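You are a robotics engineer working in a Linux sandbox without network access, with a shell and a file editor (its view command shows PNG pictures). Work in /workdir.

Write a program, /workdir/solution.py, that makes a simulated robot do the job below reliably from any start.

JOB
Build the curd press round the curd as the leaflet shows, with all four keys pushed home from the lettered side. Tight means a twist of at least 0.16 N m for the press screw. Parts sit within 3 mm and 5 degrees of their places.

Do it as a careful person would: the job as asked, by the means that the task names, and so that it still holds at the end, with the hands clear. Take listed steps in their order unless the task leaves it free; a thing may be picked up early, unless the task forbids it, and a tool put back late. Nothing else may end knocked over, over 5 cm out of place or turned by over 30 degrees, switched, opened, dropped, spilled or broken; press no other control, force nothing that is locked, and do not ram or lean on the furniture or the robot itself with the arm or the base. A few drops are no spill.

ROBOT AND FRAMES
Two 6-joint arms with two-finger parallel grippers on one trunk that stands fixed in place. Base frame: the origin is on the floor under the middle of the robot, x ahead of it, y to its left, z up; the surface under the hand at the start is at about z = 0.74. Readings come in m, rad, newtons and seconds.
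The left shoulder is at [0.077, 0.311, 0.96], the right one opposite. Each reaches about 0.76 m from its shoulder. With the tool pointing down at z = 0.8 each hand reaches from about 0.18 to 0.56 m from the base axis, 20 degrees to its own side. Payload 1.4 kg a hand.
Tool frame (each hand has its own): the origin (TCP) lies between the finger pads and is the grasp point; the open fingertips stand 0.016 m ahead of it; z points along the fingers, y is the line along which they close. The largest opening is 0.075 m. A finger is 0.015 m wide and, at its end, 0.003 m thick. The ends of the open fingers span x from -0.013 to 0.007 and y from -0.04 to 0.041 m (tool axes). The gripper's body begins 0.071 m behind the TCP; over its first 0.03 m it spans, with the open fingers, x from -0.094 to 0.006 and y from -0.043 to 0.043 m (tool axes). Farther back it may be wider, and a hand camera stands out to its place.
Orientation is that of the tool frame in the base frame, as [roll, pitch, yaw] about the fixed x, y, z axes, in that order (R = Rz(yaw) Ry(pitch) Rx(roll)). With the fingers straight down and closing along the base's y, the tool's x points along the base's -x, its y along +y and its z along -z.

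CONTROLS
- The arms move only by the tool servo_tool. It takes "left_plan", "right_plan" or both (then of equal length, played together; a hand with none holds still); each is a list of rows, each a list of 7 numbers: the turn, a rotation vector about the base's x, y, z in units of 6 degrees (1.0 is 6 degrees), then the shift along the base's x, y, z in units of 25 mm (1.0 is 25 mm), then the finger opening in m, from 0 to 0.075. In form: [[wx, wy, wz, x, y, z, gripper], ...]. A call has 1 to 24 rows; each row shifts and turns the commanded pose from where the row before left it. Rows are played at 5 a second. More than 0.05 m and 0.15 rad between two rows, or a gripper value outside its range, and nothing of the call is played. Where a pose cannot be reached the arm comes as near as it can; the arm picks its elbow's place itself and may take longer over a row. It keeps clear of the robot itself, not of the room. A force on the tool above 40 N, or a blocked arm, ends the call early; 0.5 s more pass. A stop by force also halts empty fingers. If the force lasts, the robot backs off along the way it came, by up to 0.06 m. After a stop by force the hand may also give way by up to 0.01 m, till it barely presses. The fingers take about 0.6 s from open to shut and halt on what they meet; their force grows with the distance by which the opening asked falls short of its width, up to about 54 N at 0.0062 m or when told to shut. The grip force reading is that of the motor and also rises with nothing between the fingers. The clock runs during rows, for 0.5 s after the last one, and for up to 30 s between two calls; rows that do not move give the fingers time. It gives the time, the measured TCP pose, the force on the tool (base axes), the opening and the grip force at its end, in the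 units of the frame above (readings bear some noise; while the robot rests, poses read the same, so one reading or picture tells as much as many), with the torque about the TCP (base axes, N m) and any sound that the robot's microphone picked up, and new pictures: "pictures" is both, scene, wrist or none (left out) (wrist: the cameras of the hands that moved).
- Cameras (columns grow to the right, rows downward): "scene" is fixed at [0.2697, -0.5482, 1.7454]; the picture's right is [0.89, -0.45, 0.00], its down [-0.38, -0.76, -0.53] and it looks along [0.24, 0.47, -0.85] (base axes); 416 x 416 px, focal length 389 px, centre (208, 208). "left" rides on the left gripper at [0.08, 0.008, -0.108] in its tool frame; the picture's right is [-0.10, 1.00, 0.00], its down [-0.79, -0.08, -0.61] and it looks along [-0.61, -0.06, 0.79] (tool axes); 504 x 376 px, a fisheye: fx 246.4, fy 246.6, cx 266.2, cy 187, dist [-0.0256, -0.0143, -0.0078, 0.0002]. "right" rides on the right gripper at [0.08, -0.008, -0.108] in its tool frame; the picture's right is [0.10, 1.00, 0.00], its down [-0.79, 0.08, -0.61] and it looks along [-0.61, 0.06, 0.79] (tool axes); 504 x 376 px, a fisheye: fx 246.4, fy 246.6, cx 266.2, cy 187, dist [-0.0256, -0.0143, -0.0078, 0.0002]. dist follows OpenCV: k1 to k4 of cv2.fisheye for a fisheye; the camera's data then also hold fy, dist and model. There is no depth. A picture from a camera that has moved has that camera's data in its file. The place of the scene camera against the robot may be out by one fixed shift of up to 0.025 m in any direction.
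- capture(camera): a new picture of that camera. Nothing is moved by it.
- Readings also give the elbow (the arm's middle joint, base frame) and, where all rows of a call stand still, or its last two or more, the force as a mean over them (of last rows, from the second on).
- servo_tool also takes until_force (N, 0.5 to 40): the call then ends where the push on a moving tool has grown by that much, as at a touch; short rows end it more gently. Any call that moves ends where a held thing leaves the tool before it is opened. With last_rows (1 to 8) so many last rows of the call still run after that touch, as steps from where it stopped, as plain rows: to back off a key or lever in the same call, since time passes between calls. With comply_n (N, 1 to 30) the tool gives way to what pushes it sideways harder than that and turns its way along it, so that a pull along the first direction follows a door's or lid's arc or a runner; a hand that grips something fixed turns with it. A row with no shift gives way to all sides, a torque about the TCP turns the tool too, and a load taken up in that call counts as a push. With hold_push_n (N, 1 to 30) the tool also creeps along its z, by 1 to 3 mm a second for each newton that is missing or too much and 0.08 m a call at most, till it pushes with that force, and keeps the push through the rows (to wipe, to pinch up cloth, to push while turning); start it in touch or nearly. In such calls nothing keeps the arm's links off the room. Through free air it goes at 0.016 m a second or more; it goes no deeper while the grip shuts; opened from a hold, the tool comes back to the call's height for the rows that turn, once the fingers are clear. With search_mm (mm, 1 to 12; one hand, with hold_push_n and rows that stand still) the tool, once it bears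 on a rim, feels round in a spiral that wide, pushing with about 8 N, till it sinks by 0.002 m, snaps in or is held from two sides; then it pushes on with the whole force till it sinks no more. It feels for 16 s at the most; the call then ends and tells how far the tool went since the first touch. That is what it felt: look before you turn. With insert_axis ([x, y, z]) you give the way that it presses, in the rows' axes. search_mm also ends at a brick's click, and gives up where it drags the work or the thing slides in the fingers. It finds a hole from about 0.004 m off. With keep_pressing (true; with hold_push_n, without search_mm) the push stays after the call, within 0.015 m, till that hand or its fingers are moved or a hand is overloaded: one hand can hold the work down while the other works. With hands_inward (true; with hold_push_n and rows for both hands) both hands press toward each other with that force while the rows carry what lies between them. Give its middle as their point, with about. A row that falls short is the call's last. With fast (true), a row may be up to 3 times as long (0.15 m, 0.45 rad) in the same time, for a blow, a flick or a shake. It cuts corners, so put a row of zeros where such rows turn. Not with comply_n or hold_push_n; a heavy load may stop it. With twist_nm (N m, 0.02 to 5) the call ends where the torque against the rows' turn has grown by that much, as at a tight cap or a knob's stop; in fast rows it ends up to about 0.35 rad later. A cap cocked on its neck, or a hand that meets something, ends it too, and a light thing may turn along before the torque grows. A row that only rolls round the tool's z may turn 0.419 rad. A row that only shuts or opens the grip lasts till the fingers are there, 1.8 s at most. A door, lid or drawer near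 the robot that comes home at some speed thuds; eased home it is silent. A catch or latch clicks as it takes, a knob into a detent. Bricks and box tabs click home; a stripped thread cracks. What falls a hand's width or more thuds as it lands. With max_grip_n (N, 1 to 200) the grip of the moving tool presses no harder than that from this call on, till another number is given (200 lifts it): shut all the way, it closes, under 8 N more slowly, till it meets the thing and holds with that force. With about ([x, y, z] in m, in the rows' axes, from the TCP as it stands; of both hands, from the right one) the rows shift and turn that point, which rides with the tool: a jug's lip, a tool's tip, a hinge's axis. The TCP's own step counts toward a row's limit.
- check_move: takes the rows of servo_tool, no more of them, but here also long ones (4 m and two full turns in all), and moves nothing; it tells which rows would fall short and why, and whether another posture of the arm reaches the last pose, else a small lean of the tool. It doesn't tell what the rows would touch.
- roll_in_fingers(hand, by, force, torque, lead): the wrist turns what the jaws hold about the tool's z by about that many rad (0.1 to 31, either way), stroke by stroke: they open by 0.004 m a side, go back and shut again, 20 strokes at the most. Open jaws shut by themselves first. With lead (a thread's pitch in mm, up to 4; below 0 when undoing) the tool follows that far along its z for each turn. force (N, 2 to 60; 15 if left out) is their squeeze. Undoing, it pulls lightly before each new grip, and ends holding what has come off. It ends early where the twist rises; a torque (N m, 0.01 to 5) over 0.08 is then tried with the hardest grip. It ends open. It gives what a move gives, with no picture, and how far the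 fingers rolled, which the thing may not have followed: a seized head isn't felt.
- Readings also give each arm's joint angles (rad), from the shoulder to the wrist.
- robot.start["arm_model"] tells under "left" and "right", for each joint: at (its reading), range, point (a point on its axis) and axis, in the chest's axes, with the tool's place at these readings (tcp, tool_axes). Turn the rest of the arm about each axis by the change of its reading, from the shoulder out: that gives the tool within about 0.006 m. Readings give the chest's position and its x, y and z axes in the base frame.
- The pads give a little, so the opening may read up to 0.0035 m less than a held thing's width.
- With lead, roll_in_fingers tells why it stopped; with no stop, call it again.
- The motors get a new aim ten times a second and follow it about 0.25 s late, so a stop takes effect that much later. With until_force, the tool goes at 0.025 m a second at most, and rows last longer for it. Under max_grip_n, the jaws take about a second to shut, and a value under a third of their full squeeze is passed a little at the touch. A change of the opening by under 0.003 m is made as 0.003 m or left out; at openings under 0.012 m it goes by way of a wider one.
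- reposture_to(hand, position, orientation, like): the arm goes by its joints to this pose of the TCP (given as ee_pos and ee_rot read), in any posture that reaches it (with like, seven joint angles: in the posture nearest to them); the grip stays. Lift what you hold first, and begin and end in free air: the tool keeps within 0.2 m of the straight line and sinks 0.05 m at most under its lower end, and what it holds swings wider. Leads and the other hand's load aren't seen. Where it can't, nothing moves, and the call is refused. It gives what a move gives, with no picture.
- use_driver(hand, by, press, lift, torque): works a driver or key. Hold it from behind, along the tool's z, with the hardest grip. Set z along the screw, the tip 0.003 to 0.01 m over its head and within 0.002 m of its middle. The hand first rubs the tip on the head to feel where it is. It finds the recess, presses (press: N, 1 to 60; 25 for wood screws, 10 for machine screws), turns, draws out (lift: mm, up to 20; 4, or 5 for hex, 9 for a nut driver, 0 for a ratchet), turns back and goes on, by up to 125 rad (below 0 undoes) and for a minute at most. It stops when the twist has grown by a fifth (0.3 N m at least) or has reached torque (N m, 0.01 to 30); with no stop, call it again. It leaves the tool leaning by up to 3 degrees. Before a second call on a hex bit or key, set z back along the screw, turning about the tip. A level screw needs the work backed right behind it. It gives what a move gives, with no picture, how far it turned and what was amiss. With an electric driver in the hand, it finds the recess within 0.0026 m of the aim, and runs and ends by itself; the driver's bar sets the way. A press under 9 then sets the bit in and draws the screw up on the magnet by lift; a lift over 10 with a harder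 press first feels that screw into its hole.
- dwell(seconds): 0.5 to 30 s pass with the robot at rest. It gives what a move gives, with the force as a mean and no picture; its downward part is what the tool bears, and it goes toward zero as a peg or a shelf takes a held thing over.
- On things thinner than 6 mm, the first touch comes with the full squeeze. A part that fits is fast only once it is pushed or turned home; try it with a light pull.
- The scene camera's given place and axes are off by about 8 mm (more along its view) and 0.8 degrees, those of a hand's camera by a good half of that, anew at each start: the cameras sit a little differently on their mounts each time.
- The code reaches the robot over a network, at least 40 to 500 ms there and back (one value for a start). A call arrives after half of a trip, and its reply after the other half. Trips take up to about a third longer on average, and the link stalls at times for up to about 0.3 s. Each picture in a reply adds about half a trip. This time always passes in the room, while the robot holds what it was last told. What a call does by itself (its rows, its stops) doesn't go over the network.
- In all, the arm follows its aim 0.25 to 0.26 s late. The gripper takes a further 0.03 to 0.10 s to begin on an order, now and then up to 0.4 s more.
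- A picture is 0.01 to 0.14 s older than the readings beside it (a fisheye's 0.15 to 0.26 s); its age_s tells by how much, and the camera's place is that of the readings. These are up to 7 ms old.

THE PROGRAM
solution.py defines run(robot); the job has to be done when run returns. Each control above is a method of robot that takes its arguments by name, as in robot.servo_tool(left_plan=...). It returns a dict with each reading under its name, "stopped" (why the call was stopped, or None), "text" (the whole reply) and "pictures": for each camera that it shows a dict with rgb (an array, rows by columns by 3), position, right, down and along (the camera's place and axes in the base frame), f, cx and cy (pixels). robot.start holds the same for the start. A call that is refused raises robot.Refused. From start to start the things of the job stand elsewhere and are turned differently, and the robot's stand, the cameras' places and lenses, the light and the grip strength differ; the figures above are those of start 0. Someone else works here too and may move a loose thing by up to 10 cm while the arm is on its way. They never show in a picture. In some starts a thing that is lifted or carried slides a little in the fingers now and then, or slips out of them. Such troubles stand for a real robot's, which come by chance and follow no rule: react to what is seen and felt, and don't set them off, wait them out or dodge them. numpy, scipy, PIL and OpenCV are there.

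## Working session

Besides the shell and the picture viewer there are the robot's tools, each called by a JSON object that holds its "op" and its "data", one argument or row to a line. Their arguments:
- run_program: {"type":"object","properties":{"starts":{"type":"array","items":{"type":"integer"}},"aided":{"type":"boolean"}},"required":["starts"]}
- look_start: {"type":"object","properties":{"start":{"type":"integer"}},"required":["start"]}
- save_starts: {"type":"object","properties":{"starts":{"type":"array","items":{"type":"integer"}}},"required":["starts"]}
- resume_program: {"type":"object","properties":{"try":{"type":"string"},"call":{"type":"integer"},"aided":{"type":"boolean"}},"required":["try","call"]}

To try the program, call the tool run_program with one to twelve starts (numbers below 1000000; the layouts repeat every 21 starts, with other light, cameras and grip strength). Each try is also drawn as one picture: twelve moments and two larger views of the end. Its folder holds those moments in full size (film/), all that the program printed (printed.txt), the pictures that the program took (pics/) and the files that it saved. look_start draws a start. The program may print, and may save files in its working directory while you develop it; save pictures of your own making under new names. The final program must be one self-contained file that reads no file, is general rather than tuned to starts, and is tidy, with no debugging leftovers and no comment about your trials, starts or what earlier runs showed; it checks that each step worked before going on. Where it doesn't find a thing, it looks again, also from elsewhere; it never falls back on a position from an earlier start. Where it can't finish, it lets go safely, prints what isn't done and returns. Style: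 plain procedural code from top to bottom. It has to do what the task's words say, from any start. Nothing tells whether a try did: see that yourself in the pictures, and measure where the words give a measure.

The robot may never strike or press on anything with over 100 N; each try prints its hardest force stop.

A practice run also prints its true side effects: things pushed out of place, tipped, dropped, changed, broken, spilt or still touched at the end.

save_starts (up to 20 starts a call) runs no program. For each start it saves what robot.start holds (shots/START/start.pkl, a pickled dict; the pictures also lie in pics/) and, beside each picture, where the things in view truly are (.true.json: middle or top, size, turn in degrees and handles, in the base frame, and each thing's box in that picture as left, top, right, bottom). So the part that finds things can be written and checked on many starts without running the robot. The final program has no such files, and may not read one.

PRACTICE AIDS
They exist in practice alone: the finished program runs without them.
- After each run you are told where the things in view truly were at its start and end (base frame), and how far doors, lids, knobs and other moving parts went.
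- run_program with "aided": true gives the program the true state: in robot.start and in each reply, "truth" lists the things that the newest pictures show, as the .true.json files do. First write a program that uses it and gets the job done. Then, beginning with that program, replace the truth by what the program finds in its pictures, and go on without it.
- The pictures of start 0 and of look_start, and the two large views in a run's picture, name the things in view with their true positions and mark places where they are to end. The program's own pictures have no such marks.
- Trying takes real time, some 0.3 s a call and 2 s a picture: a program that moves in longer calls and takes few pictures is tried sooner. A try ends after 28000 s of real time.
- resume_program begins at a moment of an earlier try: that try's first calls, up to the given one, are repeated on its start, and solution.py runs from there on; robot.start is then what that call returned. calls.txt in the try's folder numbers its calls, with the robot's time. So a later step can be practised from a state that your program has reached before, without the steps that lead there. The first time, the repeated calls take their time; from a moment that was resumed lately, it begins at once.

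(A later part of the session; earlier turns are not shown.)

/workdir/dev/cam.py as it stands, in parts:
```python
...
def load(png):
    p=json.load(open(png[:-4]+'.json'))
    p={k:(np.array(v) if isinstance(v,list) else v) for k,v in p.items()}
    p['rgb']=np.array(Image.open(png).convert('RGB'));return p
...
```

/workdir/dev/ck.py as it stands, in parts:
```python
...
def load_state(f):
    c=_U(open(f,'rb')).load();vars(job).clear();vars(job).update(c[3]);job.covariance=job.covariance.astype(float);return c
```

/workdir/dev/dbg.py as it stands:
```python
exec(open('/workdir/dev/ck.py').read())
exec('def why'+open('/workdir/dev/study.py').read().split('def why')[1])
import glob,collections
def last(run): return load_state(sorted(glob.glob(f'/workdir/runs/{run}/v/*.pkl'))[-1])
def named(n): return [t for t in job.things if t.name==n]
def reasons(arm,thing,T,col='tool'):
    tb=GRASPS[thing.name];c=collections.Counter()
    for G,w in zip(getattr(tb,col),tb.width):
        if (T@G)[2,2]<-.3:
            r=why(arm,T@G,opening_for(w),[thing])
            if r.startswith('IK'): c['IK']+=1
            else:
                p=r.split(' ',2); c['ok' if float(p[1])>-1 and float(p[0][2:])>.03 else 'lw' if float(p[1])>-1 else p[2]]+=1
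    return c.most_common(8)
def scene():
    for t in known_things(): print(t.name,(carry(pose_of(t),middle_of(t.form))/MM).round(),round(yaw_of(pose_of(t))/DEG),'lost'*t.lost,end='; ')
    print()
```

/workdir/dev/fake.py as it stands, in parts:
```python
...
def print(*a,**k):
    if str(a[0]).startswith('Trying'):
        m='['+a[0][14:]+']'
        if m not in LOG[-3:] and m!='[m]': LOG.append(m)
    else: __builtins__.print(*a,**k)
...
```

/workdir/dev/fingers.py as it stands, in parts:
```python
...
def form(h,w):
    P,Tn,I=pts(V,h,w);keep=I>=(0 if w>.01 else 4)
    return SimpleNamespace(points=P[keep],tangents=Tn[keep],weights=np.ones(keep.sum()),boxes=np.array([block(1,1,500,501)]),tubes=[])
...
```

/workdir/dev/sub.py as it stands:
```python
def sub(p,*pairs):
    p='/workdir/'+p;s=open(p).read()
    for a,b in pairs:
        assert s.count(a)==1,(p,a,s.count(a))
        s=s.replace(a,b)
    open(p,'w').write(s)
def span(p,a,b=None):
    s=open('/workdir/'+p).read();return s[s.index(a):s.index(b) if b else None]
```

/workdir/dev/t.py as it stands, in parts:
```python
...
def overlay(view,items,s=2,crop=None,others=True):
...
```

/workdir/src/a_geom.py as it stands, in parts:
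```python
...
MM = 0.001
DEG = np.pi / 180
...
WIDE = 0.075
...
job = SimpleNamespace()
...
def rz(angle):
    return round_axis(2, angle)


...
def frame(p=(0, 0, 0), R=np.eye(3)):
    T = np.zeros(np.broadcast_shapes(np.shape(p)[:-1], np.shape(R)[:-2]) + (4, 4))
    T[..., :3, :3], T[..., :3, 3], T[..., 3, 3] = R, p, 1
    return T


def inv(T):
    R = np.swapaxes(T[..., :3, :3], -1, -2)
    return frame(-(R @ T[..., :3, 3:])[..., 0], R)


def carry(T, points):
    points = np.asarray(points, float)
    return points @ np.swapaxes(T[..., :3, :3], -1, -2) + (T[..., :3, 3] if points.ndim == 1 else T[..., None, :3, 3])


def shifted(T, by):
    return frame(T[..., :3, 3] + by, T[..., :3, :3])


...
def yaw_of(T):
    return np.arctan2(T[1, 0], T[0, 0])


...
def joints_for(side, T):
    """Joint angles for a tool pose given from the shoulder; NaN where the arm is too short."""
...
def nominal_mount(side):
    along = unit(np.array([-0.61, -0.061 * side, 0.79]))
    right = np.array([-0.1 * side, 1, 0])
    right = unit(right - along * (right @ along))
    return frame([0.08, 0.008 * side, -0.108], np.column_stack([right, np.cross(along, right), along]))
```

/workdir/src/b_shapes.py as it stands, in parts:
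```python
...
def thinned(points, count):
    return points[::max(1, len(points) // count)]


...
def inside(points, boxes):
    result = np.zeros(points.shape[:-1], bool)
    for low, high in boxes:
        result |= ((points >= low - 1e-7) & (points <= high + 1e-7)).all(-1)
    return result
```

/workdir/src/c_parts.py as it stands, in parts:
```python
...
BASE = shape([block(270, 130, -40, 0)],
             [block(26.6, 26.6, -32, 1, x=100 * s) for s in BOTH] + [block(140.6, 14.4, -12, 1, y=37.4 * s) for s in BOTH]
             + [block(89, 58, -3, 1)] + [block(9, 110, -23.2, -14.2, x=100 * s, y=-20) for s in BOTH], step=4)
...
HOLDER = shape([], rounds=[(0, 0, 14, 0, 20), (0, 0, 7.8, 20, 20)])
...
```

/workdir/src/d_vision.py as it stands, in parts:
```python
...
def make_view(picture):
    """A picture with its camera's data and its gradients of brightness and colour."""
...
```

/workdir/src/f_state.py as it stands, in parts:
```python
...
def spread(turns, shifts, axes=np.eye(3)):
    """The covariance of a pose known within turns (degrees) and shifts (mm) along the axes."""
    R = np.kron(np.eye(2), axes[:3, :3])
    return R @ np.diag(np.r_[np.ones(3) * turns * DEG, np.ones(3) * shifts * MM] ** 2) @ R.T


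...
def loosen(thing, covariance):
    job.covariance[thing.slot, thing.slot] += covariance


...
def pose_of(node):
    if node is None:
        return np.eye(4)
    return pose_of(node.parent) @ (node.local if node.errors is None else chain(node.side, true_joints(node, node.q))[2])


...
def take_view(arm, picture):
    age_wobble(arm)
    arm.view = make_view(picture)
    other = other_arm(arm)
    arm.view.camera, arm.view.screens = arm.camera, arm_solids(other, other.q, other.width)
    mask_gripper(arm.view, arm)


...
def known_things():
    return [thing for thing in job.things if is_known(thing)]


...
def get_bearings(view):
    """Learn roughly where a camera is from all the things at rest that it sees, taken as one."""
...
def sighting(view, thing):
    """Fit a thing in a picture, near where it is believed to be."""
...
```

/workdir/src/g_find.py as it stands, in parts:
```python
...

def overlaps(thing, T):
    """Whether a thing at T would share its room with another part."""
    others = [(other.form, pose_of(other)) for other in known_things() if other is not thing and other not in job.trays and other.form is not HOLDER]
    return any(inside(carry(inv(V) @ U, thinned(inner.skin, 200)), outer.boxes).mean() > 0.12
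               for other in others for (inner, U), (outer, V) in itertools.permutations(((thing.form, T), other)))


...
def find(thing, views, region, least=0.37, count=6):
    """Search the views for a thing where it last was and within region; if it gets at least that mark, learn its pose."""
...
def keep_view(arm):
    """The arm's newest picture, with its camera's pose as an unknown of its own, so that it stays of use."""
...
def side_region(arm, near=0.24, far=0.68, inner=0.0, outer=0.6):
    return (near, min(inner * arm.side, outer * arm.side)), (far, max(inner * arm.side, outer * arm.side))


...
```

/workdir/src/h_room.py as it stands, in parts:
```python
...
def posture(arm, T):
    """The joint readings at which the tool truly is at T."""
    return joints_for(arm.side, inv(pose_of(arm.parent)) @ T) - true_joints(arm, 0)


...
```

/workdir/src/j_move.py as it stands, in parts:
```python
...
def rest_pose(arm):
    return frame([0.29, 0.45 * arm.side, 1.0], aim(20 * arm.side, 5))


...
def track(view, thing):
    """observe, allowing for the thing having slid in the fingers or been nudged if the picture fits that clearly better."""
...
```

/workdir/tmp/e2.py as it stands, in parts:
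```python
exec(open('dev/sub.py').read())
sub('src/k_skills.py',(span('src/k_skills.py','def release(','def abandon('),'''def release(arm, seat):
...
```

View /workdir/tmp/a.png

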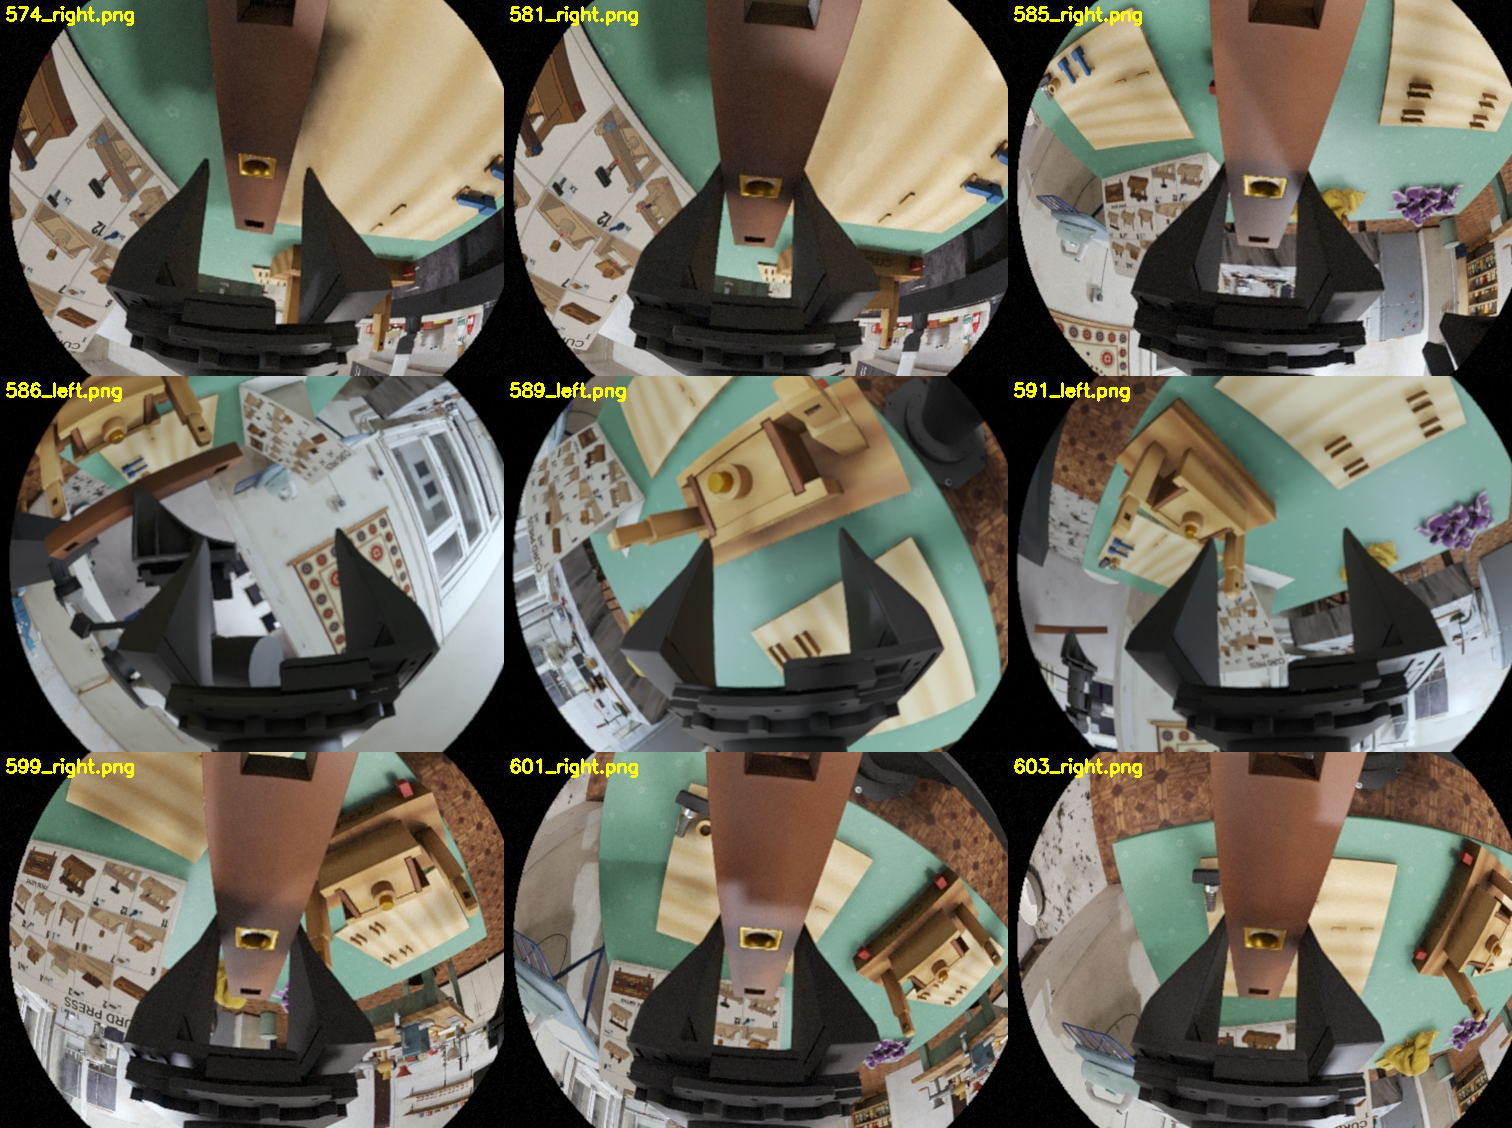

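```bash
cd /workdir && cat dev/ck.py | head -40; cat dev/hook.py | head -150; ls runs/028_start61 | head -40
```

```text
exec(open('/workdir/dev/t.py').read())
import types
_m = types.ModuleType('solmod'); _m.Node = Node; sys.modules['solmod'] = _m
_STATIC = {**{('kind', n): k for n, k in KINDS.items()}, **{('form', n): k.form for n, k in KINDS.items()}}
class _U(pickle.Unpickler):
    def persistent_load(self, k): return _STATIC.get(tuple(k))
def load_state(f):
    c=_U(open(f,'rb')).load();vars(job).clear();vars(job).update(c[3]);job.covariance=job.covariance.astype(float);return c


# ================================================================ DEV HOOK
import os, sys, pickle, time, types, glob, traceback, json
np.set_printoptions(precision=2, suppress=True, linewidth=200)
_m = types.ModuleType('solmod'); _m.Node = Node; Node.__module__ = 'solmod'; sys.modules['solmod'] = _m
D = SimpleNamespace(calls=0, t=0.0, log=open('log.txt', 'w', buffering=1), step=0, skip=0, t0=time.time(), start=int(os.getcwd().split('start')[-1]), notes=[])
D.cfg = json.load(open('/workdir/dev/cfg.json'))
os.makedirs('v', exist_ok=True); TRIES = D.cfg.get('tries', 10)
_STATIC = {**{('kind', n): k for n, k in KINDS.items()}, **{('form', n): k.form for n, k in KINDS.items()}}
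def say(*a): print_(f'{D.calls:4d} {D.t:6.1f}', *a, file=D.log)
print_ = print
def print(*a):
    say('PRINT', *a)
    if 'not finished' in str(a[0]): print_(f'[{D.calls}]', *a)
class _P(pickle.Pickler):
    def persistent_id(self, o):
        if o is job.robot or isinstance(o, SimpleNamespace) and hasattr(o, 'slopes'): return ('none', '')
        for k, v in _STATIC.items():
            if o is v: return k
class _U(pickle.Unpickler):
    def persistent_load(self, k): return _STATIC.get(tuple(k))
def checkpoint(tag):
    say('CHECKPOINT', tag)
    with open(f'ck_{D.calls:04d}.pkl', 'wb') as f: _P(f).dump((D.t, D.calls, D.step, vars(job)))
class _R:
    def __init__(s, r): s.r = r; s.start = r.start; s.Refused = r.Refused
    def __getattr__(s, n):
        def f(**k):
            D.calls += 1
            if n == 'servo_tool' and D.armed is not None and D.armed.held is not None and D.armed.name + '_plan' in k and len(k[D.armed.name + '_plan']) >= 7:
                rows = k[D.armed.name + '_plan']; i = int(D.rng.integers(0, len(rows) - 4))
                for row in rows[i:i + 3]: row[6] = float(min(.075, D.armed.width + .014))
                say('FORCED DROP', D.armed.held.name, i, 'of', len(rows)); D.armed.held.dropped = True; D.armed = None
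            r = getattr(s.r, n)(**k); D.t = r.get('time', D.t); D.last = r
            if r.get('stopped'): say('STOPPED', r['stopped'])
            for line in r.get('text', '').split('\n'):
                if 'sound' in line or 'heard' in line or 'short' in line or 'note' in line: say('TEXT', line)
            if n == 'capture': D.pic = r['pictures'][k['camera']]
            return r
        return f
_begin, _survey, _install, _parts, _lettered, _follow, _track, _look, _bear, _put, _take, _plan, _find, _setf, _run, _sits, _poke, _isin, _tighten, _roll, _insert = (
    begin, survey, install, parts, find_lettered_side, follow, track, look, bear, put, take, plan_move, find, set_fingers, run, sits, poke, is_in, tighten, roll, insert)
_NAMES = {'base': 'press base', 'plate': 'drain plate', 'curd': 'curd block', 'side board': 'grooved board', 'follower': 'press follower', 'pad': 'thrust pad',
          'upright': 'press upright', 'beam': 'press beam', 'screw': 'press screw'}
D.truth = {}; D.thing = None; D.armed = None; D.rng = np.random.default_rng(D.start)
def _wanted(step):
    todo = D.cfg.get('steps', {}).get(str(D.start), D.cfg.get('default'))
    if todo is None or step == 1: return True
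    if step > max(todo): raise Trouble('dev stop')
    return step in todo
def begin(robot):
    _begin(_R(robot)); job.memo = {}
    if robot.start['time'] > 0:
        best = None
        for f in sorted(glob.glob(f'/workdir/runs/{D.cfg["from"]}_start{D.start}/ck_*.pkl')):
            c = _U(open(f, 'rb')).load()
            e = abs(c[0] - robot.start['time']) / 5 + 20 * (np.abs(c[3]['arms'][0].read - job.arms[0].read).max() + np.abs(c[3]['arms'][1].read - job.arms[1].read).max())
            if best is None or e < least: best, least, which = c, e, f
        say('resume from', which, least, robot.start['time'], best[0])
        r = job.robot; D.t, D.calls, D.skip, state = best
        vars(job).update(state); job.robot = r; take_readings(robot.start); say('RESUMED')
        vars(job).setdefault('berth', BERTH); vars(job).setdefault('in_the_way', None); vars(job).setdefault('tight', False)
        for t in job.things:
            for k, v in dict(awkward=False, origin=pose_of(t) if is_known(t) else None, confirmed=False, detours=0, misses=[], balks=0).items(): vars(t).setdefault(k, v)
            if t.seat: vars(t.seat).setdefault('drop', 0)
def survey():
    if not D.skip: _survey()
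def parts(name):
    if name not in job.memo: job.memo[name] = _parts(name)
    return job.memo[name]
def find_lettered_side():
    _lettered(); say('LETTERED yaw', round(yaw_of(job.base.local) / DEG))
_keyh, _setbase, _recheck, _examine = keyhole_signs, set_base, recheck, examine
def keyhole_signs(view, base):
    r = _keyh(view, base); say('signs', np.round(r, 1).tolist()); return r
def set_base():
    return D.skip > 1 or _setbase()
_ORDER = {'base': 1, 'plate': 2, 'curd': 3, 'side board': 4, 'end board': 6, 'follower': 8, 'pad': 9, 'upright': 10, 'long key': 12, 'beam': 14, 'short key': 15, 'screw': 17}
D.done = []
def install(thing, seats):
    if thing not in D.done:
        D.step = _ORDER[thing.name] + sum(t.name == thing.name for t in D.done); D.done.append(thing); thing.seats = seats
        if D.step < D.skip or not _wanted(D.step): return
    say('=====', D.step, thing.name); checkpoint('install'); t = D.t; D.thing = thing
    try: _install(thing, seats)
    except Trouble as e:
        if not getattr(thing, 'dropped', False) or any(a.held for a in job.arms): raise
        say('GAVE UP', e); D.notes.append('GAVEUP')
    finally: D.notes.append(f'{thing.name[:2]}{D.t - t:.0f}')
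def recheck(key):
    if key in job.built and (D.skip < 18 or job.tight):
        D.thing = key; say('===== recheck', key.name); _recheck(key); say('recheck', rel(key, moved_seat(key.seat, key.seat.way * key.seat.rest)))
def examine(arm, thing, seat):
    say('EXAMINE'); return _examine(arm, thing, seat)
def put(arm, seat):
    checkpoint('put'); D.seat = seat
    if D.step in D.cfg.get('drops', {}).get(str(D.start), D.cfg.get('drop', [])) and not getattr(arm.held, 'dropped', False): D.armed = arm
    try: _put(arm, seat)
    finally: D.armed = None
def poke(key):
    checkpoint('poke'); D.seat = moved_seat(key.seat, key.seat.way * key.seat.rest); _poke(key)
def plan_move(thing, seats):
    P = _plan(thing, seats); T = pose_of(thing) @ P.grasp.tool[0]
    say('plan', thing.name, P.arm.name, round(P.mark, 2), 'direct' if P.seat in seats else 'staging', 'pt', carry(P.grasp.gripped[0], PAD_POINT * Z) / MM,
        'lean', round(np.arccos(-T[2, 2]) / DEG), 'skew', round(norm(gap(P.grasp.tool[0], P.grasp.gripped[0])[:3]) / DEG), 'seat', (seat_pose(P.seat)[:3, 3] / MM).round())
    return P
def follow(arm, path, pace=1.0):
    try: _follow(arm, path, pace)
    finally:
        e = gap(tool_at(arm, path[-1]), tool_at(arm, arm.q))
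        say('move', arm.name[0], 'at', pose_of(arm)[:3, 3].round(3) * 1000, 'len', round(norm(gap(*tool_at(arm, path[[0, -1]]))[3:]) / MM), 'err', (e[3:] / MM).round(1), 'w', round(arm.width / MM, 1))
def set_fingers(arm, opening, **o):
    q = arm.q; _setf(arm, opening, **o); say('fingers', arm.name[0], round(opening / MM, 1), '->', round(arm.width / MM, 1), 'F', D.last[arm.name + '_gripper_force'], 'moved', (gap(tool_at(arm, q), pose_of(arm))[3:] / MM).round(1))
def rel(thing, seat):
    e = gap(seat_pose(seat) @ frame(seat.foot), pose_of(thing) @ frame(seat.foot)); R = pose_of(seat.on)[:3, :3].T
    return f'foot {(R @ e[3:] / MM).round(1)} rot {(R @ e[:3] / DEG).round(1)}'
def bear(arm, point, *stages):
    thing = arm.held; _bear(arm, point, *stages); seat = getattr(D, 'seat', None)
    if seat is None: return
    toe = pose_of(seat.on)[:3, :3].T @ (carry(pose_of(thing), seat.toe) - carry(seat_pose(seat), seat.toe)) / MM
    say(' ', sys._getframe(1).f_code.co_name, len(stages), rel(thing, seat), f'toe {toe.round(1)}' * bool(np.allclose(point, seat.toe)), 'F', (pose_of(seat.on)[:3, :3].T @ (stages[-1][1] * np.ones(3))).round(1))
def sits(thing, seat):
    b = rel(thing, seat); D.ag = []; r = _sits(thing, seat); say('fits', r, b, np.round(D.ag, 2), '->', rel(thing, seat)); return r
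_agree = agreement
def agreement(thing, T):
    r = _agree(thing, T); D.ag.append(r); return r
def is_in(thing, seat):
    r = _isin(thing, seat); say('is_in', r, rel(thing, seat)); return r
def track(view, thing):
    T = inv(pose_of(view.camera)) @ pose_of(thing); f = sighting(view, thing); r = _track(view, thing)
    view.pose = pose_of(view.camera); e = gap(view.pose @ T @ frame(middle_of(thing.form)), pose_of(thing) @ frame(middle_of(thing.form)))
    if thing is D.thing or thing is job.base or (f.length > 60 and (not r or norm(e[3:]) > 1.5 * MM)):
        D.seen.append(f'{thing.name[:6]}{"" if r else "!"} {f.score:.2f}/{f.length:.0f}/{f.strain:.0f} d{norm(e[3:]) / MM:.1f},{norm(e[:3]) / DEG:.1f}')
    return r
def draw(view, name):
    view.pose = pose_of(view.camera); im = cv2.resize(view.rgb, None, fx=2, fy=2, interpolation=cv2.INTER_CUBIC)
    for t in known_things():
        p, _, _ = outline(view, t.form, pose_of(t), in_the_way(t, view))
        for u, v in ((pixels(view, carry(inv(view.pose) @ pose_of(t), p)) + .5) * 2).astype(int):
            im[v, u] = (255, 0, 255) if t.parent in job.arms else (0, 255, 255)
    cv2.imwrite(f'v/{D.calls:04d}{name}.jpg', im[:620, :, ::-1], [cv2.IMWRITE_JPEG_QUALITY, 92, cv2.IMWRITE_JPEG_SAMPLING_FACTOR, cv2.IMWRITE_JPEG_SAMPLING_FACTOR_444])
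def _truth_line(thing):
    L = D.last.get('truth') or []
    for t in L:
        if t['name'] == 'press base': D.tbase = t
    if thing is None or not is_known(thing) or not hasattr(D, 'tbase') or not is_known(job.base): return ''
    B = pose_of(job.base); mid = carry(pose_of(thing), middle_of(thing.form))
    ts = [t for t in L if t['name'] == _NAMES.get(thing.name, thing.name)]
    if not ts: return 'T?'
v
```

```bash
cd /workdir && cat dev/t.py | head -20; ls runs/028_*/ck_* | wc -l; ls runs/028_start70 | tr '\n' ' '; cat dev/refind.py; sed -n 150,200p dev/hook.py
```

```text
import os;os.environ["OPENBLAS_NUM_THREADS"]="1"
import glob,pickle,json,sys,os,time
from PIL import Image
for _f in sorted(glob.glob('/workdir/src/*.py')): exec(compile(open(_f).read(),_f,'exec'))
np.set_printoptions(precision=3,suppress=True,linewidth=200)
def pk(f): return pickle.load(open(f,'rb'))
def overlay(view,items,s=2,crop=None,others=True):
    im=cv2.resize(view.rgb,None,fx=s,fy=s,interpolation=cv2.INTER_CUBIC)
    cols=[(0,255,255),(255,0,255),(255,255,0),(0,255,0),(255,0,0),(80,80,255)]
    for k,(form,T) in enumerate(items):
        p,t,w=outline(view,form,T,[it for j,it in enumerate(items) if j!=k] if others else ())
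        for u,v in (pixels(view,carry(inv(view.pose)@T,p))+.5)*s:
            if 0<=int(v)<im.shape[0] and 0<=int(u)<im.shape[1]:
                im[int(v):int(v)+(2 if s>3 else 1),int(u):int(u)+(2 if s>3 else 1)]=cols[k%6]
    if crop is not None: im=im[max(0,int(crop[1]*s)):int(crop[3]*s),max(0,int(crop[0]*s)):int(crop[2]*s)]
    return im
def around(view,form,T,pad=12):
    c=np.array(list(itertools.product(*zip(form.low,form.high))))
    uv=pixels(view,carry(inv(view.pose)@T,np.vstack([c,form.points])));return [*(uv.min(0)-pad),*(uv.max(0)+pad)]
def grid(ims,cols,out='/workdir/tmp/a.png',cell=None):
0
v # replay a search: refind.py [case numbers]
exec(open('/workdir/dev/ck.py').read())
if os.environ.get('PATCH'): exec(open(os.environ['PATCH']).read())
CASES=[('032_start65',110,[127,129,131,133,135],(523,316)),('032_start65',110,list(range(137,160)),(523,316)),('032_start70',253,[258,260,262,264,266],(485,332)),
 ('032_start70',253,list(range(277,290)),(485,332)),('032_start71',144,[159,161,163,165,167],(446,396)),('032_start71',144,list(range(176,190)),(446,396)),
 ('032_start63',109,[126,128,130,132],(561,255)),('032_start68',193,list(range(217,230)),(542,132)),('032_start68',193,list(range(237,250)),(542,132)),('032_start68',193,[198,200,202,204,206],(542,132)),
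 ('032_start68',130,list(range(140,156)),(401,255)),('032_start70',109,list(range(114,130)),(513,132)),('031_start66',161,list(range(163,176)),(510,-362)),('031_start66',106,list(range(109,114)),(521,-228))]
def pic(run,call):
    caps=[int(l.split()[0]) for l in open(f'/workdir/runs/{run}/calls.txt') if 'capture' in l]
    if call not in caps: return None
    f=[[f for f in sorted(glob.glob(f'/workdir/runs/{run}/pics/*.json')) if not os.path.basename(f).startswith('000')][caps.index(call)]]
    p=json.load(open(f[0]));p['rgb']=np.array(Image.open(f[0][:-4]+'png').convert('RGB'));p['hand']='left' if 'left' in f[0].split('/')[-1] else 'right';return p
def views_of(run,ck,calls):
    load_state(f'/workdir/runs/{run}/ck_{ck:04d}.pkl');V=[];H=[]
    arm=[a for a in job.arms if a.held][0];thing=arm.held;T=pose_of(thing);arm.held=None;attach(thing,None,shifted(T,.5*Z),spread(2,2));thing.lost=True
    for a in job.arms: a.width=WIDE;a.q=a.q_seen=posture(a,rest_pose(a))
    for c in calls:
        p=pic(run,c)
        if p is None: continue
        arm=job.arms[p['hand']=='right'];cam=make_view(p).pose
        arm.q=joints_for(arm.side,shifted(cam@inv(nominal_mount(arm.side)),-np.array([.06,.3*arm.side,.96])))
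        loosen(arm.parent,spread(.7,2));take_view(arm,p);get_bearings(arm.view)
        for t in (*job.trays,job.base): track(arm.view,t)
        V.append(keep_view(arm));H.append(p['hand'])
    k=int(thing.name=='upright');V=[v for v,h in zip(V,H) if h==HANDS[k]];return thing,job.arms[k],V[:5]
if __name__=='__main__':
  ims=[]
  for k in list(map(int,sys.argv[1:])) or range(len(CASES)):
    run,ck,calls,xy=CASES[k];thing,arm,V=views_of(run,ck,calls);t0=time.time();xy=np.array(xy)*MM
    out=[];_g=guesses;G=[]
    def guesses(view,kind,R,*a):
        r=_g(view,kind,R,*a);G.extend((m,norm(carry(T,middle_of(kind.form))[:2]-xy)<.015,[x[0] is R for x in kind.rests].index(True)) for m,T in r);return r
    ok=find(thing,V,side_region(arm,inner=-.15),.3);guesses=_g;G.sort(key=lambda g:-g[0])
    print(k,run,len(V),ok,round(thing.mark,2),ok and ((carry(pose_of(thing),middle_of(thing.form))-[*xy,0])/MM).round(),ok and pose_of(thing)[2,:3].round(2),'ranks',[(i,g[2]) for i,g in enumerate(G) if g[1]][:4],'top',[g[2] for g in G[:12]],f'{time.time()-t0:.0f}s',flush=True)
    if not ts: return 'T?'
    t = min(ts, key=lambda t: norm(np.array(t['centre']) - mid))
    if thing is job.base or norm(mid - B[:3, 3]) > 0.22 or (thing.parent is None and thing.name != 'curd'): return f'T d{((np.array(t["centre"]) - mid) / MM).round()} tilt {t["tilt"]} yaw {t["yaw"]}'
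    true = (B[:3, :3].T @ (np.array(t['centre']) - D.tbase['centre'])) / MM - [0, 0, 22.5]
    return f'T {true.round(1)} est {(carry(inv(B), mid) / MM).round(1)} tilt {t["tilt"]} yaw {t["yaw"] - D.tbase["yaw"]}'
def look(arm, *things):
    D.seen = []
    if D.cfg.get('states'):
        with open(f'v/{D.calls + 1:04d}.pkl', 'wb') as f: _P(f).dump((D.t, D.calls, D.step, vars(job)))
    r = _look(arm, *things); say('look', arm.name[0], ' | '.join(D.seen), _truth_line(D.thing) if 'truth' in D.last else ''); draw(arm.view, arm.name[0])
    c = [t for t in job.things if t.name == 'curd' and t.parent is job.base]
    if c and 'truth' in D.last and 3 <= D.step < 9: say('   CURD', D.step, _truth_line(c[0]))
    if arm.held is not None: say('   in hand', (arm.held.local[:3, 3] / MM).round(1), (turn_of(arm.held.local[:3, :3] @ D.__dict__.get('R0', np.eye(3)).T) / DEG).round(1))
    return r
def take(arm, thing, grasp):
    D.R0 = inv(grasp.gripped[0])[:3, :3]; _take(arm, thing, grasp)
def find(thing, views, region, least=0.37, count=6):
    r = _find(thing, views, region, least, count); say('find', thing.name, r, round(thing.mark, 2), r and (carry(pose_of(thing), middle_of(thing.form)) / MM).round()); return r
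def run(robot):
    try: _run(robot)
    except Exception:
        say(traceback.format_exc()); print_(traceback.format_exc()[-600:])
    print_(' '.join(D.notes), f'calls {D.calls} t {D.t:.0f} real {time.time() - D.t0:.0f}')
TIGHT = D.cfg.get('tight', TIGHT); STROKES = D.cfg.get('strokes', STROKES)
def tighten(screw, spare):
    if D.step == 18 and D.cfg.get('tight'): return True
    D.step = 18; _wanted(D.step); say('=====', D.step, 'tighten'); checkpoint('tighten'); D.thing = screw; return _tighten(screw, spare)
def roll(arm, screw, R, end):
    a = roll_of(arm, R); _roll(arm, screw, R, end); L = D.last
    say('roll', round(a / DEG), round(end / DEG), round(roll_of(arm, R) / DEG, 1), 'w', round(arm.width / MM, 1), 'g', L[arm.name + '_gripper_force'], 'ft', L[arm.name + '_ft_torque'], L[arm.name + '_contact_force'], 'h', round(over_pad(screw) / MM, 1))
    D.n = getattr(D, 'n', 0) + (arm.twist > 0.13)
    if D.cfg.get('tight') and D.n > 40: raise Trouble('dev stop')
    if D.cfg.get('tight') and arm.twist > 0.13 and end > a: look(other_arm(arm), job.base); say('   truth', [(t['name'][-5:], t['centre'], t['yaw']) for t in D.last.get('truth', []) if t['name'] in ('press base', 'press screw', 'thrust pad', 'press follower', 'press beam')])ls: cannot access 'runs/028_*/ck_*': No such file or directory
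```

```bash
cd /workdir && ls runs/*/ck_*.pkl | cut -d/ -f2 | sort | uniq -c | tr '\n' ' '; df -h . | tail -1; cat dev/fake.py | head -120; grep -n "\"base\"" src/c_parts.py; grep -n "^BASE" -A8 src/c_parts.py
```

```text
     13 010_start0       8 010_start1       7 010_start2      13 010_start4      15 014_start0       4 014_start1      14 014_start2       9 014_start3      16 014_start5      12 014_start6      16 014_start7       2 015_start0       2 015_start7       2 015_start8      19 016_start0      12 016_start1      15 016_start2      11 016_start3      10 016_start4      14 016_start5      11 016_start6      11 016_start7       9 017_start0      11 017_start1      19 017_start11      39 017_start3      40 017_start4      20 017_start5      18 017_start6      43 017_start7       1 020_start4      30 021_start10      17 021_start12      20 021_start13      42 021_start14      35 021_start15      44 021_start17      33 021_start18      43 021_start19      43 021_start2      44 021_start8      44 021_start9      19 022_start10      19 022_start12      16 022_start13      17 022_start15      14 022_start16      43 023_start10      43 023_start11      48 023_start12      42 023_start13      40 023_start14      44 023_start15      44 023_start16      42 023_start17      10 023_start18      42 023_start2      43 023_start3      42 023_start6       3 024_start11       6 025_start11      16 030_start73      14 030_start74      18 030_start75      19 030_start76      18 030_start77      17 030_start78      17 030_start79      16 030_start80      18 030_start81      16 030_start83      23 031_start61      15 031_start63      29 031_start64      29 031_start65      11 031_start66      22 031_start67      27 031_start68      12 031_start69      23 031_start70      29 031_start71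      12 031_start72      28 031_start82      10 032_start63      10 032_start64      13 032_start65      11 032_start66      10 032_start67      12 032_start68      13 032_start70      13 032_start71 /dev/vda        252G   12G   70G  15% /
# kinematic stand-in for the robot: checks planning and control flow, no pictures
exec(open('/workdir/dev/study.py').read().split('H2=')[0])
class Fake:
    class Refused(Exception): pass
    def __init__(s,start):
        s.start=start;s.T={h:read_pose(start,h) for h in HANDS};s.w={h:.075 for h in HANDS};s.screw=None;s.t=0;s.calls=0;s.pics=0
    def servo_tool(s,left_plan=None,right_plan=None,**o):
        for h,p in zip(HANDS,(left_plan,right_plan)):
            for r in p or []:
                six=np.array(r[:6])*ROW_UNITS;assert norm(six[:3])<.15 and norm(six[3:])<.05
                s.T[h]=nudged(s.T[h],six);s.w[h]=r[6] if r[6]>0 else s.width;s.t+=.2
        s.t+=.8;s.calls+=1;r={'stopped':None,'text':''}
        for h in HANDS:
            r[h+'_ee_pos']=s.T[h][:3,3];r[h+'_ee_rot']=Rotation.from_matrix(s.T[h][:3,:3]).as_euler('xyz');r[h+'_gripper_width']=s.w[h]
            r[h+'_contact_force']=r[h+'_ft_torque']=[0,0,.6*(s.screw is not None and over_pad(s.screw)<0)];r[h+'_joint angles']=None
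        return r
JOINT_FLEX=JOINT_FLEX*0;JOINT_BACKLASH=JOINT_BACKLASH*0;JOINT_STICKING=JOINT_STICKING*1e-3;JOINT_STIFFNESS=JOINT_STIFFNESS*1e4
LOG=[]
def look(arm,*things):
    job.robot.pics+=1;return [t for t in things if is_known(t)]
def observe(v,t): pass
def keyhole_signs(v,b): return [(1,1,5)]
def tell_way_round(t,v): pass
_take=take
def take(arm,thing,grasp):
    job.robot.width=grasp.width[0]
    if STRESS and thing.name in LOOSE and not hasattr(thing,'moved') and RNG.random()<.6:
        thing.moved=True
        for _ in range(200):
            d=RNG.uniform(.03,.1)*rz(RNG.uniform(0,7))@X;T=pose_of(thing);c=carry(T,middle_of(thing.form))
            U=settled(thing,shifted(pivot(c,Z*RNG.normal(0,.3))@T,d))[0];p=carry(U,thing.form.points[::3])
            if clearance(p+2*MM*Z,0,obstacles(thing,*job.trays),floor=0)>4*MM and .27<(c+d)[0]<.6 and p[:,0].min()>.22 and abs((c+d)[1])<.52 and np.ptp(ground(p))==0:
                lay(thing,U);thing.seat=None;LOG.append('mv');raise Trouble('m')
    _take(arm,thing,grasp)
    if STRESS:
        p=PAD_POINT*Z;k=.3 if thing.name in('base','beam') else 1
        thing.local=shifted(pivot(p,RNG.normal(0,[.5,3,.5])*DEG*k)@thing.local,RNG.normal(0,[1.2,.2,1.2])*MM)
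STRESS=int(os.environ.get('STRESS',0));LOOSE=('curd','plate','follower','pad','beam','screw')
def seek(thing): thing.lost=False;return True
def agreement(thing,T): return 1.0
_tighten=tighten
def tighten(screw,spare):
    job.robot.screw=screw;return bool(os.environ.get("ONLY")) or _tighten(screw,spare)
_plan=plan_move
def plan_move(thing,seats):
    t0=time.time();P=_plan(thing,seats)
    if thing.parent not in job.arms: LOG.append(f"{thing.name[:2]}{P.arm.name[0].upper()}{abs(P.mark):.1f}"+('' if P.seat in seats else '>'))
    return P
_poke=poke
def poke(key):
    job.robot.width=0;_poke(key);LOG.append('poke')
_bv=best_view
def best_view(arm,points,slant,screens=(),nearest=0):
    c,T=_bv(arm,points,slant,screens,nearest)
    if T is None: LOG.append('noview')
    if len(screens) and c>5: LOG.append(f'w{c:.1f}')
    return c,T
_install=install
def install(thing,seats):
    only=os.environ.get('ONLY')
    if only and thing.name not in only.split(','):
        attach(thing,seats[0].on,seats[0].local,np.zeros((6,6)));thing.seat=seats[0];thing.seats=seats;job.built+=[thing]*(thing is not job.base);return
    try: _install(thing,seats)
    except Trouble:
        dump(f'/workdir/tmp/fail_{STRESS}_{CUR}_{thing.name[:3]}.pkl',thing,seats);LOG.append('FAIL');attach(thing,seats[0].on,seats[0].local,np.zeros((6,6)));thing.seat=seats[0]
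        for a in job.arms: a.held=None
def print(*a,**k):
    if str(a[0]).startswith('Trying'):
        m='['+a[0][14:]+']'
        if m not in LOG[-3:] and m!='[m]': LOG.append(m)
    else: __builtins__.print(*a,**k)
def dump(p,thing,seats):
    import pickle
    pickle.dump(([(t.name,pose_of(t)) for t in known_things()],known_things().index(thing),[a.errors for a in job.arms],getattr(thing,'origin',None)),open(p,'wb'))
def setup(s,flip=False):
    by=world(s);R=Fake(survey(s)[0]);job.robot=R;job.base=by['base'][0];job.trays.sort(key=lambda t:t.name)
    if flip: job.base.local=job.base.local@frame(R=rz(np.pi))
    for a in job.arms: a.q_seen,a.command,a.opening,a.slack=a.q,a.q,WIDE,np.zeros(6)
    job.berth,job.in_the_way,job.tight=BERTH,None,False
    m=np.mean([t.local[:2,3] for t in job.trays],0);job.top=np.array([[m[0]-.195,m[1]-.6],[.8,m[1]+.6]])
    for a in job.arms: a.hoped=np.inf
    if 'pad' not in by: t=add_thing('pad',1);t.lost=False;t.local=frame([.4,.25,.75])
    ex=pk(f'/workdir/dev/extra{s}.pkl');ref=job.trays[1].local
    if 'screw' not in by: t=add_thing('screw',-1);t.lost=False;t.local=ref@ex['screw']
    t=add_thing('holder',-1);t.lost=False;t.local=ref@frame(np.array([-87.4,-98.8,0])*MM)
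    for t in parts('pad'): lay(t,t.local)
    for a in job.arms if STRESS else (): a.errors[:6]=RNG.normal(0,1.3*DEG,6)
    return R
if __name__=='__main__':
    for s in map(int,sys.argv[1:]):
        CUR=s;RNG=np.random.default_rng(s+1000*STRESS);t0=time.time();LOG.clear();R=setup(s%100,s>=100)
        try: build()
        except Trouble as e: LOG.append('FAIL '+str(e))
        print(s,(pose_of(job.base)[:2,3]/MM).round(),round(job.top[0,0]/MM),' '.join(LOG),f'| {R.t:.0f}s {R.calls}c {R.pics}p cpu{time.time()-t0:.0f}',flush=True)
54:    "base": kind(BASE, "oak", (FLAT, [40], 180)),
19:BASE = shape([block(270, 130, -40, 0)],
20-             [block(26.6, 26.6, -32, 1, x=100 * s) for s in BOTH] + [block(140.6, 14.4, -12, 1, y=37.4 * s) for s in BOTH]
21-             + [block(89, 58, -3, 1)] + [block(9, 110, -23.2, -14.2, x=100 * s, y=-20) for s in BOTH], step=4)
22-PLATE = shape([block(88, 57, 0, 11)], [block(3, 70, 8, 12, x=12.1 * (i - 2.5)) for i in range(6)])
23-PLATE.weights[(np.abs(PLATE.points[:, :2]) < np.array([43, 28]) * MM).all(1)] *= 0.3
24-CURD = curd_shape(54)
25-SIDE_BOARD = shape([block(140, 14, 0, 74)], [block(10.8, 10, -1, 75, x=50 * s, y=7) for s in BOTH])
26-END_BOARD = shape([block(9.8, 70, 0, 62)], fillet=1.5)
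27-FOLLOWER = shape([block(88, 59, 0, 10)], rounds=[(0, 0, 16, 10, 31), (0, 0, 9.3, 31, 31)])
```

```bash
cd /workdir && cat > dev/rebase.py <<'EOF'
# replay the search for the built press on a final run's pictures
exec(open('/workdir/dev/ck.py').read())
def pic(run,n):
    f=glob.glob(f'/workdir/runs/{run}/pics/{n:03d}_*.json')[0]
    p=json.load(open(f));p['rgb']=np.array(Image.open(f[:-4]+'png').convert('RGB'));p['hand']='left' if 'left' in f.split('/')[-1] else 'right';return p
def state(nbuilt,base=(.428,.002,-14),right=(.478,-.328,-93)):
    for f in sorted(glob.glob('/workdir/runs/023_start10/ck_*.pkl')):
        load_state(f)
        if len(job.built)==nbuilt and not any(a.held for a in job.arms): break
    for t in job.things:
        for k,v in dict(misses=[],balks=0,confirmed=False).items(): vars(t).setdefault(k,v)
    if 'top' not in vars(job): job.top=np.array([[.25,-.6],[.8,.6]])
    job.base.local=frame([base[0],base[1],job.base.local[2,3]],rz(base[2]*DEG))
    for a in job.arms: a.width=WIDE;a.q=a.q_seen=posture(a,rest_pose(a));a.errors[:]=0
def view_of(p):
    arm=job.arms[p['hand']=='right'];cam=make_view(p).pose
    arm.q=joints_for(arm.side,shifted(cam@inv(nominal_mount(arm.side)),-np.array([.06,.3*arm.side,.96])))
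    loosen(arm.parent,spread(1.5,4));take_view(arm,p);get_bearings(arm.view);return keep_view(arm)
if __name__=='__main__':
    for n in (2,4,6,8,10,12,13,15,16):
        state(n);T=job.base.local
        print(n,job.built[-1].name,'overlaps',overlaps(job.base,T),[(o.name,round(inside(carry(inv(T)@pose_of(o),thinned(o.form.skin,200)),BASE.boxes).mean(),2)) for o in job.built if inside(carry(inv(T)@pose_of(o),thinned(o.form.skin,200)),BASE.boxes).mean()>.02])
EOF
python3 dev/rebase.py; grep -n "def inside" -A6 src/*.py; grep -n "def shape" -A40 src/b_shapes.py
```

```text
2 curd overlaps True [('plate', np.float64(0.28))]
4 side board overlaps True [('plate', np.float64(0.28)), ('side board', np.float64(0.14))]
6 end board overlaps True [('plate', np.float64(0.28)), ('side board', np.float64(0.05)), ('side board', np.float64(0.19)), ('end board', np.float64(0.04))]
8 pad overlaps True [('plate', np.float64(0.28)), ('side board', np.float64(0.06)), ('side board', np.float64(0.19)), ('end board', np.float64(0.03))]
10 upright overlaps True [('plate', np.float64(0.28)), ('side board', np.float64(0.04)), ('side board', np.float64(0.15)), ('upright', np.float64(0.07)), ('upright', np.float64(0.05))]
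12 long key overlaps True [('plate', np.float64(0.28)), ('side board', np.float64(0.02)), ('side board', np.float64(0.15)), ('end board', np.float64(0.03)), ('upright', np.float64(0.08)), ('upright', np.float64(0.06)), ('long key', np.float64(0.16)), ('long key', np.float64(0.09))]
13 beam overlaps True [('plate', np.float64(0.28)), ('side board', np.float64(0.02)), ('side board', np.float64(0.15)), ('upright', np.float64(0.08)), ('upright', np.float64(0.04)), ('long key', np.float64(0.16)), ('long key', np.float64(0.08))]
15 short key overlaps True [('plate', np.float64(0.28)), ('side board', np.float64(0.14)), ('end board', np.float64(0.03)), ('upright', np.float64(0.04)), ('upright', np.float64(0.07)), ('long key', np.float64(0.2)), ('long key', np.float64(0.14))]
16 short key overlaps True [('plate', np.float64(0.28)), ('side board', np.float64(0.12)), ('upright', np.float64(0.04)), ('upright', np.float64(0.03)), ('long key', np.float64(0.18)), ('long key', np.float64(0.16))]
src/b_shapes.py:112:def inside(points, boxes):
src/b_shapes.py-113-    result = np.zeros(points.shape[:-1], bool)
src/b_shapes.py-114-    for low, high in boxes:
src/b_shapes.py-115-        result |= ((points >= low - 1e-7) & (points <= high + 1e-7)).all(-1)
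src/b_shapes.py-116-    return result
26:def shape(blocks, holes=(), rounds=(), lines=(), skip=(), step=2.0, fillet=0.0):
27-    """Edge points and solid boxes of a part made of blocks less holes, plus upright cylinders.
28-
29-    rounds are (x, y, radius, bottom, top); one with bottom == top is only a circle. lines are further
30-    edges, and no edges are kept inside the blocks of skip. The outer edges are rounded by fillet.
31-    """
32-    points, tangents, weights, boxes = [], [], [], []
33-
34-    def add_line(a, b, weight):
35-        n = max(1, round(norm(b - a) / (step * MM)))
36-        points.extend(a + (b - a) * (np.arange(n)[:, None] + 0.5) / n)
37-        tangents.extend([(b - a) / n] * n)
38-        weights.extend([weight] * n)
39-
40-    if len(blocks):
41-        grid = [np.unique(np.round([b[:, a] for b in (*blocks, *holes)], 6)) for a in range(3)]
42-        middles = np.stack(np.meshgrid(*[(g[1:] + g[:-1]) / 2 for g in grid], indexing="ij"), -1)
43-        full = inside(middles, blocks) & ~inside(middles, holes)
44-        boxes = list(merged_boxes(full, grid))
45-        for axis in range(3):
46-            order = [axis, (axis + 1) % 3, (axis + 2) % 3]
47-            cells = np.pad(full.transpose(order), ((0, 0), (1, 1), (1, 1))).astype(int)
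48-            around = cells[:, 1:, 1:] + cells[:, :-1, 1:] + cells[:, 1:, :-1] + cells[:, :-1, :-1]
49-            for count, weight in ((1, 1.0), (3, 0.3)):
50-                change = np.diff(np.pad(around == count, ((1, 1), (0, 0), (0, 0))).astype(int), axis=0)
51-                starts, ends = (np.argwhere(change.transpose(1, 2, 0) == c) for c in (1, -1))
52-                for (j, k, first), (_, _, last) in zip(starts, ends):
53-                    a, b = np.zeros((2, 3))
54-                    a[order] = grid[axis][first], grid[order[1]][j], grid[order[2]][k]
55-                    b[order] = grid[axis][last], grid[order[1]][j], grid[order[2]][k]
56-                    add_line(a, b, weight)
57-    for a, b in lines:
58-        add_line(np.array(a) * MM, np.array(b) * MM, 1.0)
59-    diagonals = np.array(list(itertools.product(BOTH, repeat=3)))
60-    filled = inside(np.reshape(points, (-1, 1, 3)) + 0.02 * MM * diagonals, boxes)
61-    outward, tubes = list(-(filled @ diagonals) / 2 * (filled.sum(1) == 2)[:, None]), []
62-    for x, y, radius, bottom, top in rounds:
63-        n = max(16, round(2 * np.pi * radius / step))
64-        ring = np.column_stack([np.cos(np.arange(n) * 2 * np.pi / n), np.sin(np.arange(n) * 2 * np.pi / n), np.zeros(n)])
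65-        for z, (weight, face) in {bottom: (0.5, -Z), top: (1.0, Z)}.items():
66-            outward.extend(ring + face)
```

```bash
cd /workdir && cat > /tmp/e1.py <<'EOF'
exec(open('dev/sub.py').read())
sub('src/g_find.py',
('''def overlaps(thing, T):
    """Whether a thing at T would share its room with another part."""
    others = [(other.form, pose_of(other)) for other in known_things() if other is not thing and other not in job.trays and other.form is not HOLDER]
''','''def rides_on(node, thing):
    return node is thing or (node is not None and rides_on(node.parent, thing))


def overlaps(thing, T):
    """Whether a thing at T would share its room with a part that does not ride on it."""
    others = [(other.form, pose_of(other)) for other in known_things() if not rides_on(other, thing) and other not in job.trays and other.form is not HOLDER]
'''))
EOF
python3 /tmp/e1.py && cat > /tmp/t1.py <<'EOF'
__name__='x';exec(open('/workdir/dev/rebase.py').read())
ims=[]
def setup():
    state(12)
    job.trays[1].local=frame([.478,-.328,job.trays[1].local[2,3]],rz(-93*DEG)@job.trays[1].local[:3,:3]@job.trays[1].local[:3,:3].T)
    for t in job.things:
        if t in job.trays or not rides_on(t,job.base): t.local=None
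for n in (586,):
    setup();v=view_of(pic('033_start94',n))
    for t in (job.base,*job.built):
        f=sighting(v,t);print(n,t.name,round(f.score,2),round(f.length),round(f.strain),track(v,t))
    ims.append(overlay(v,[(t.form,pose_of(t)) for t in known_things()],s=2))
for ns in ((589,),(591,),(593,),(595,),(597,),(607,),(609,),(589,591)):
    setup();V=[view_of(pic('033_start94',n)) for n in ns];t0=time.time();job.base.lost=True
    job.base.local=shifted(job.base.local,[.0,.0,0])
    ok=find(job.base,V,side_region(job.arms[0],inner=-.15),.55)
    print(ns,ok,round(job.base.mark,2),(job.base.local[:3,3]/MM).round(),round(yaw_of(job.base.local)/DEG),f'{time.time()-t0:.0f}s',flush=True)
cv2.imwrite('/workdir/tmp/a.png',ims[0][...,::-1])
EOF
python3 /tmp/t1.py
```

```text
586 base 0.36 27 0 False
586 plate 0.0 0 0 False
586 curd 0.0 0 0 False
586 side board 0.77 191 1 True
586 side board 0.65 272 3 True
586 end board 0.71 30 1 True
586 end board 0.74 28 0 False
586 follower 0.66 140 2 True
586 pad 0.62 32 0 True
586 upright 0.74 299 2 True
586 upright 0.55 310 3 True
586 long key 0.77 9 0 False
586 long key 0.68 13 0 False
(589,) False 0.41 [428.   2. 785.] -14 0s
(591,) False 0.41 [428.   2. 785.] -14 0s
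(593,) False 0.29 [428.   2. 785.] -14 0s
(595,) False 0.36 [428.   2. 785.] -14 0s
(597,) False 0.32 [428.   2. 785.] -14 0s
(607,) False 0.33 [428.   2. 785.] -14 0s
(609,) False 0.36 [428.   2. 785.] -14 0s
(589, 591) False 0.48 [428.   2. 785.] -14 1s
```

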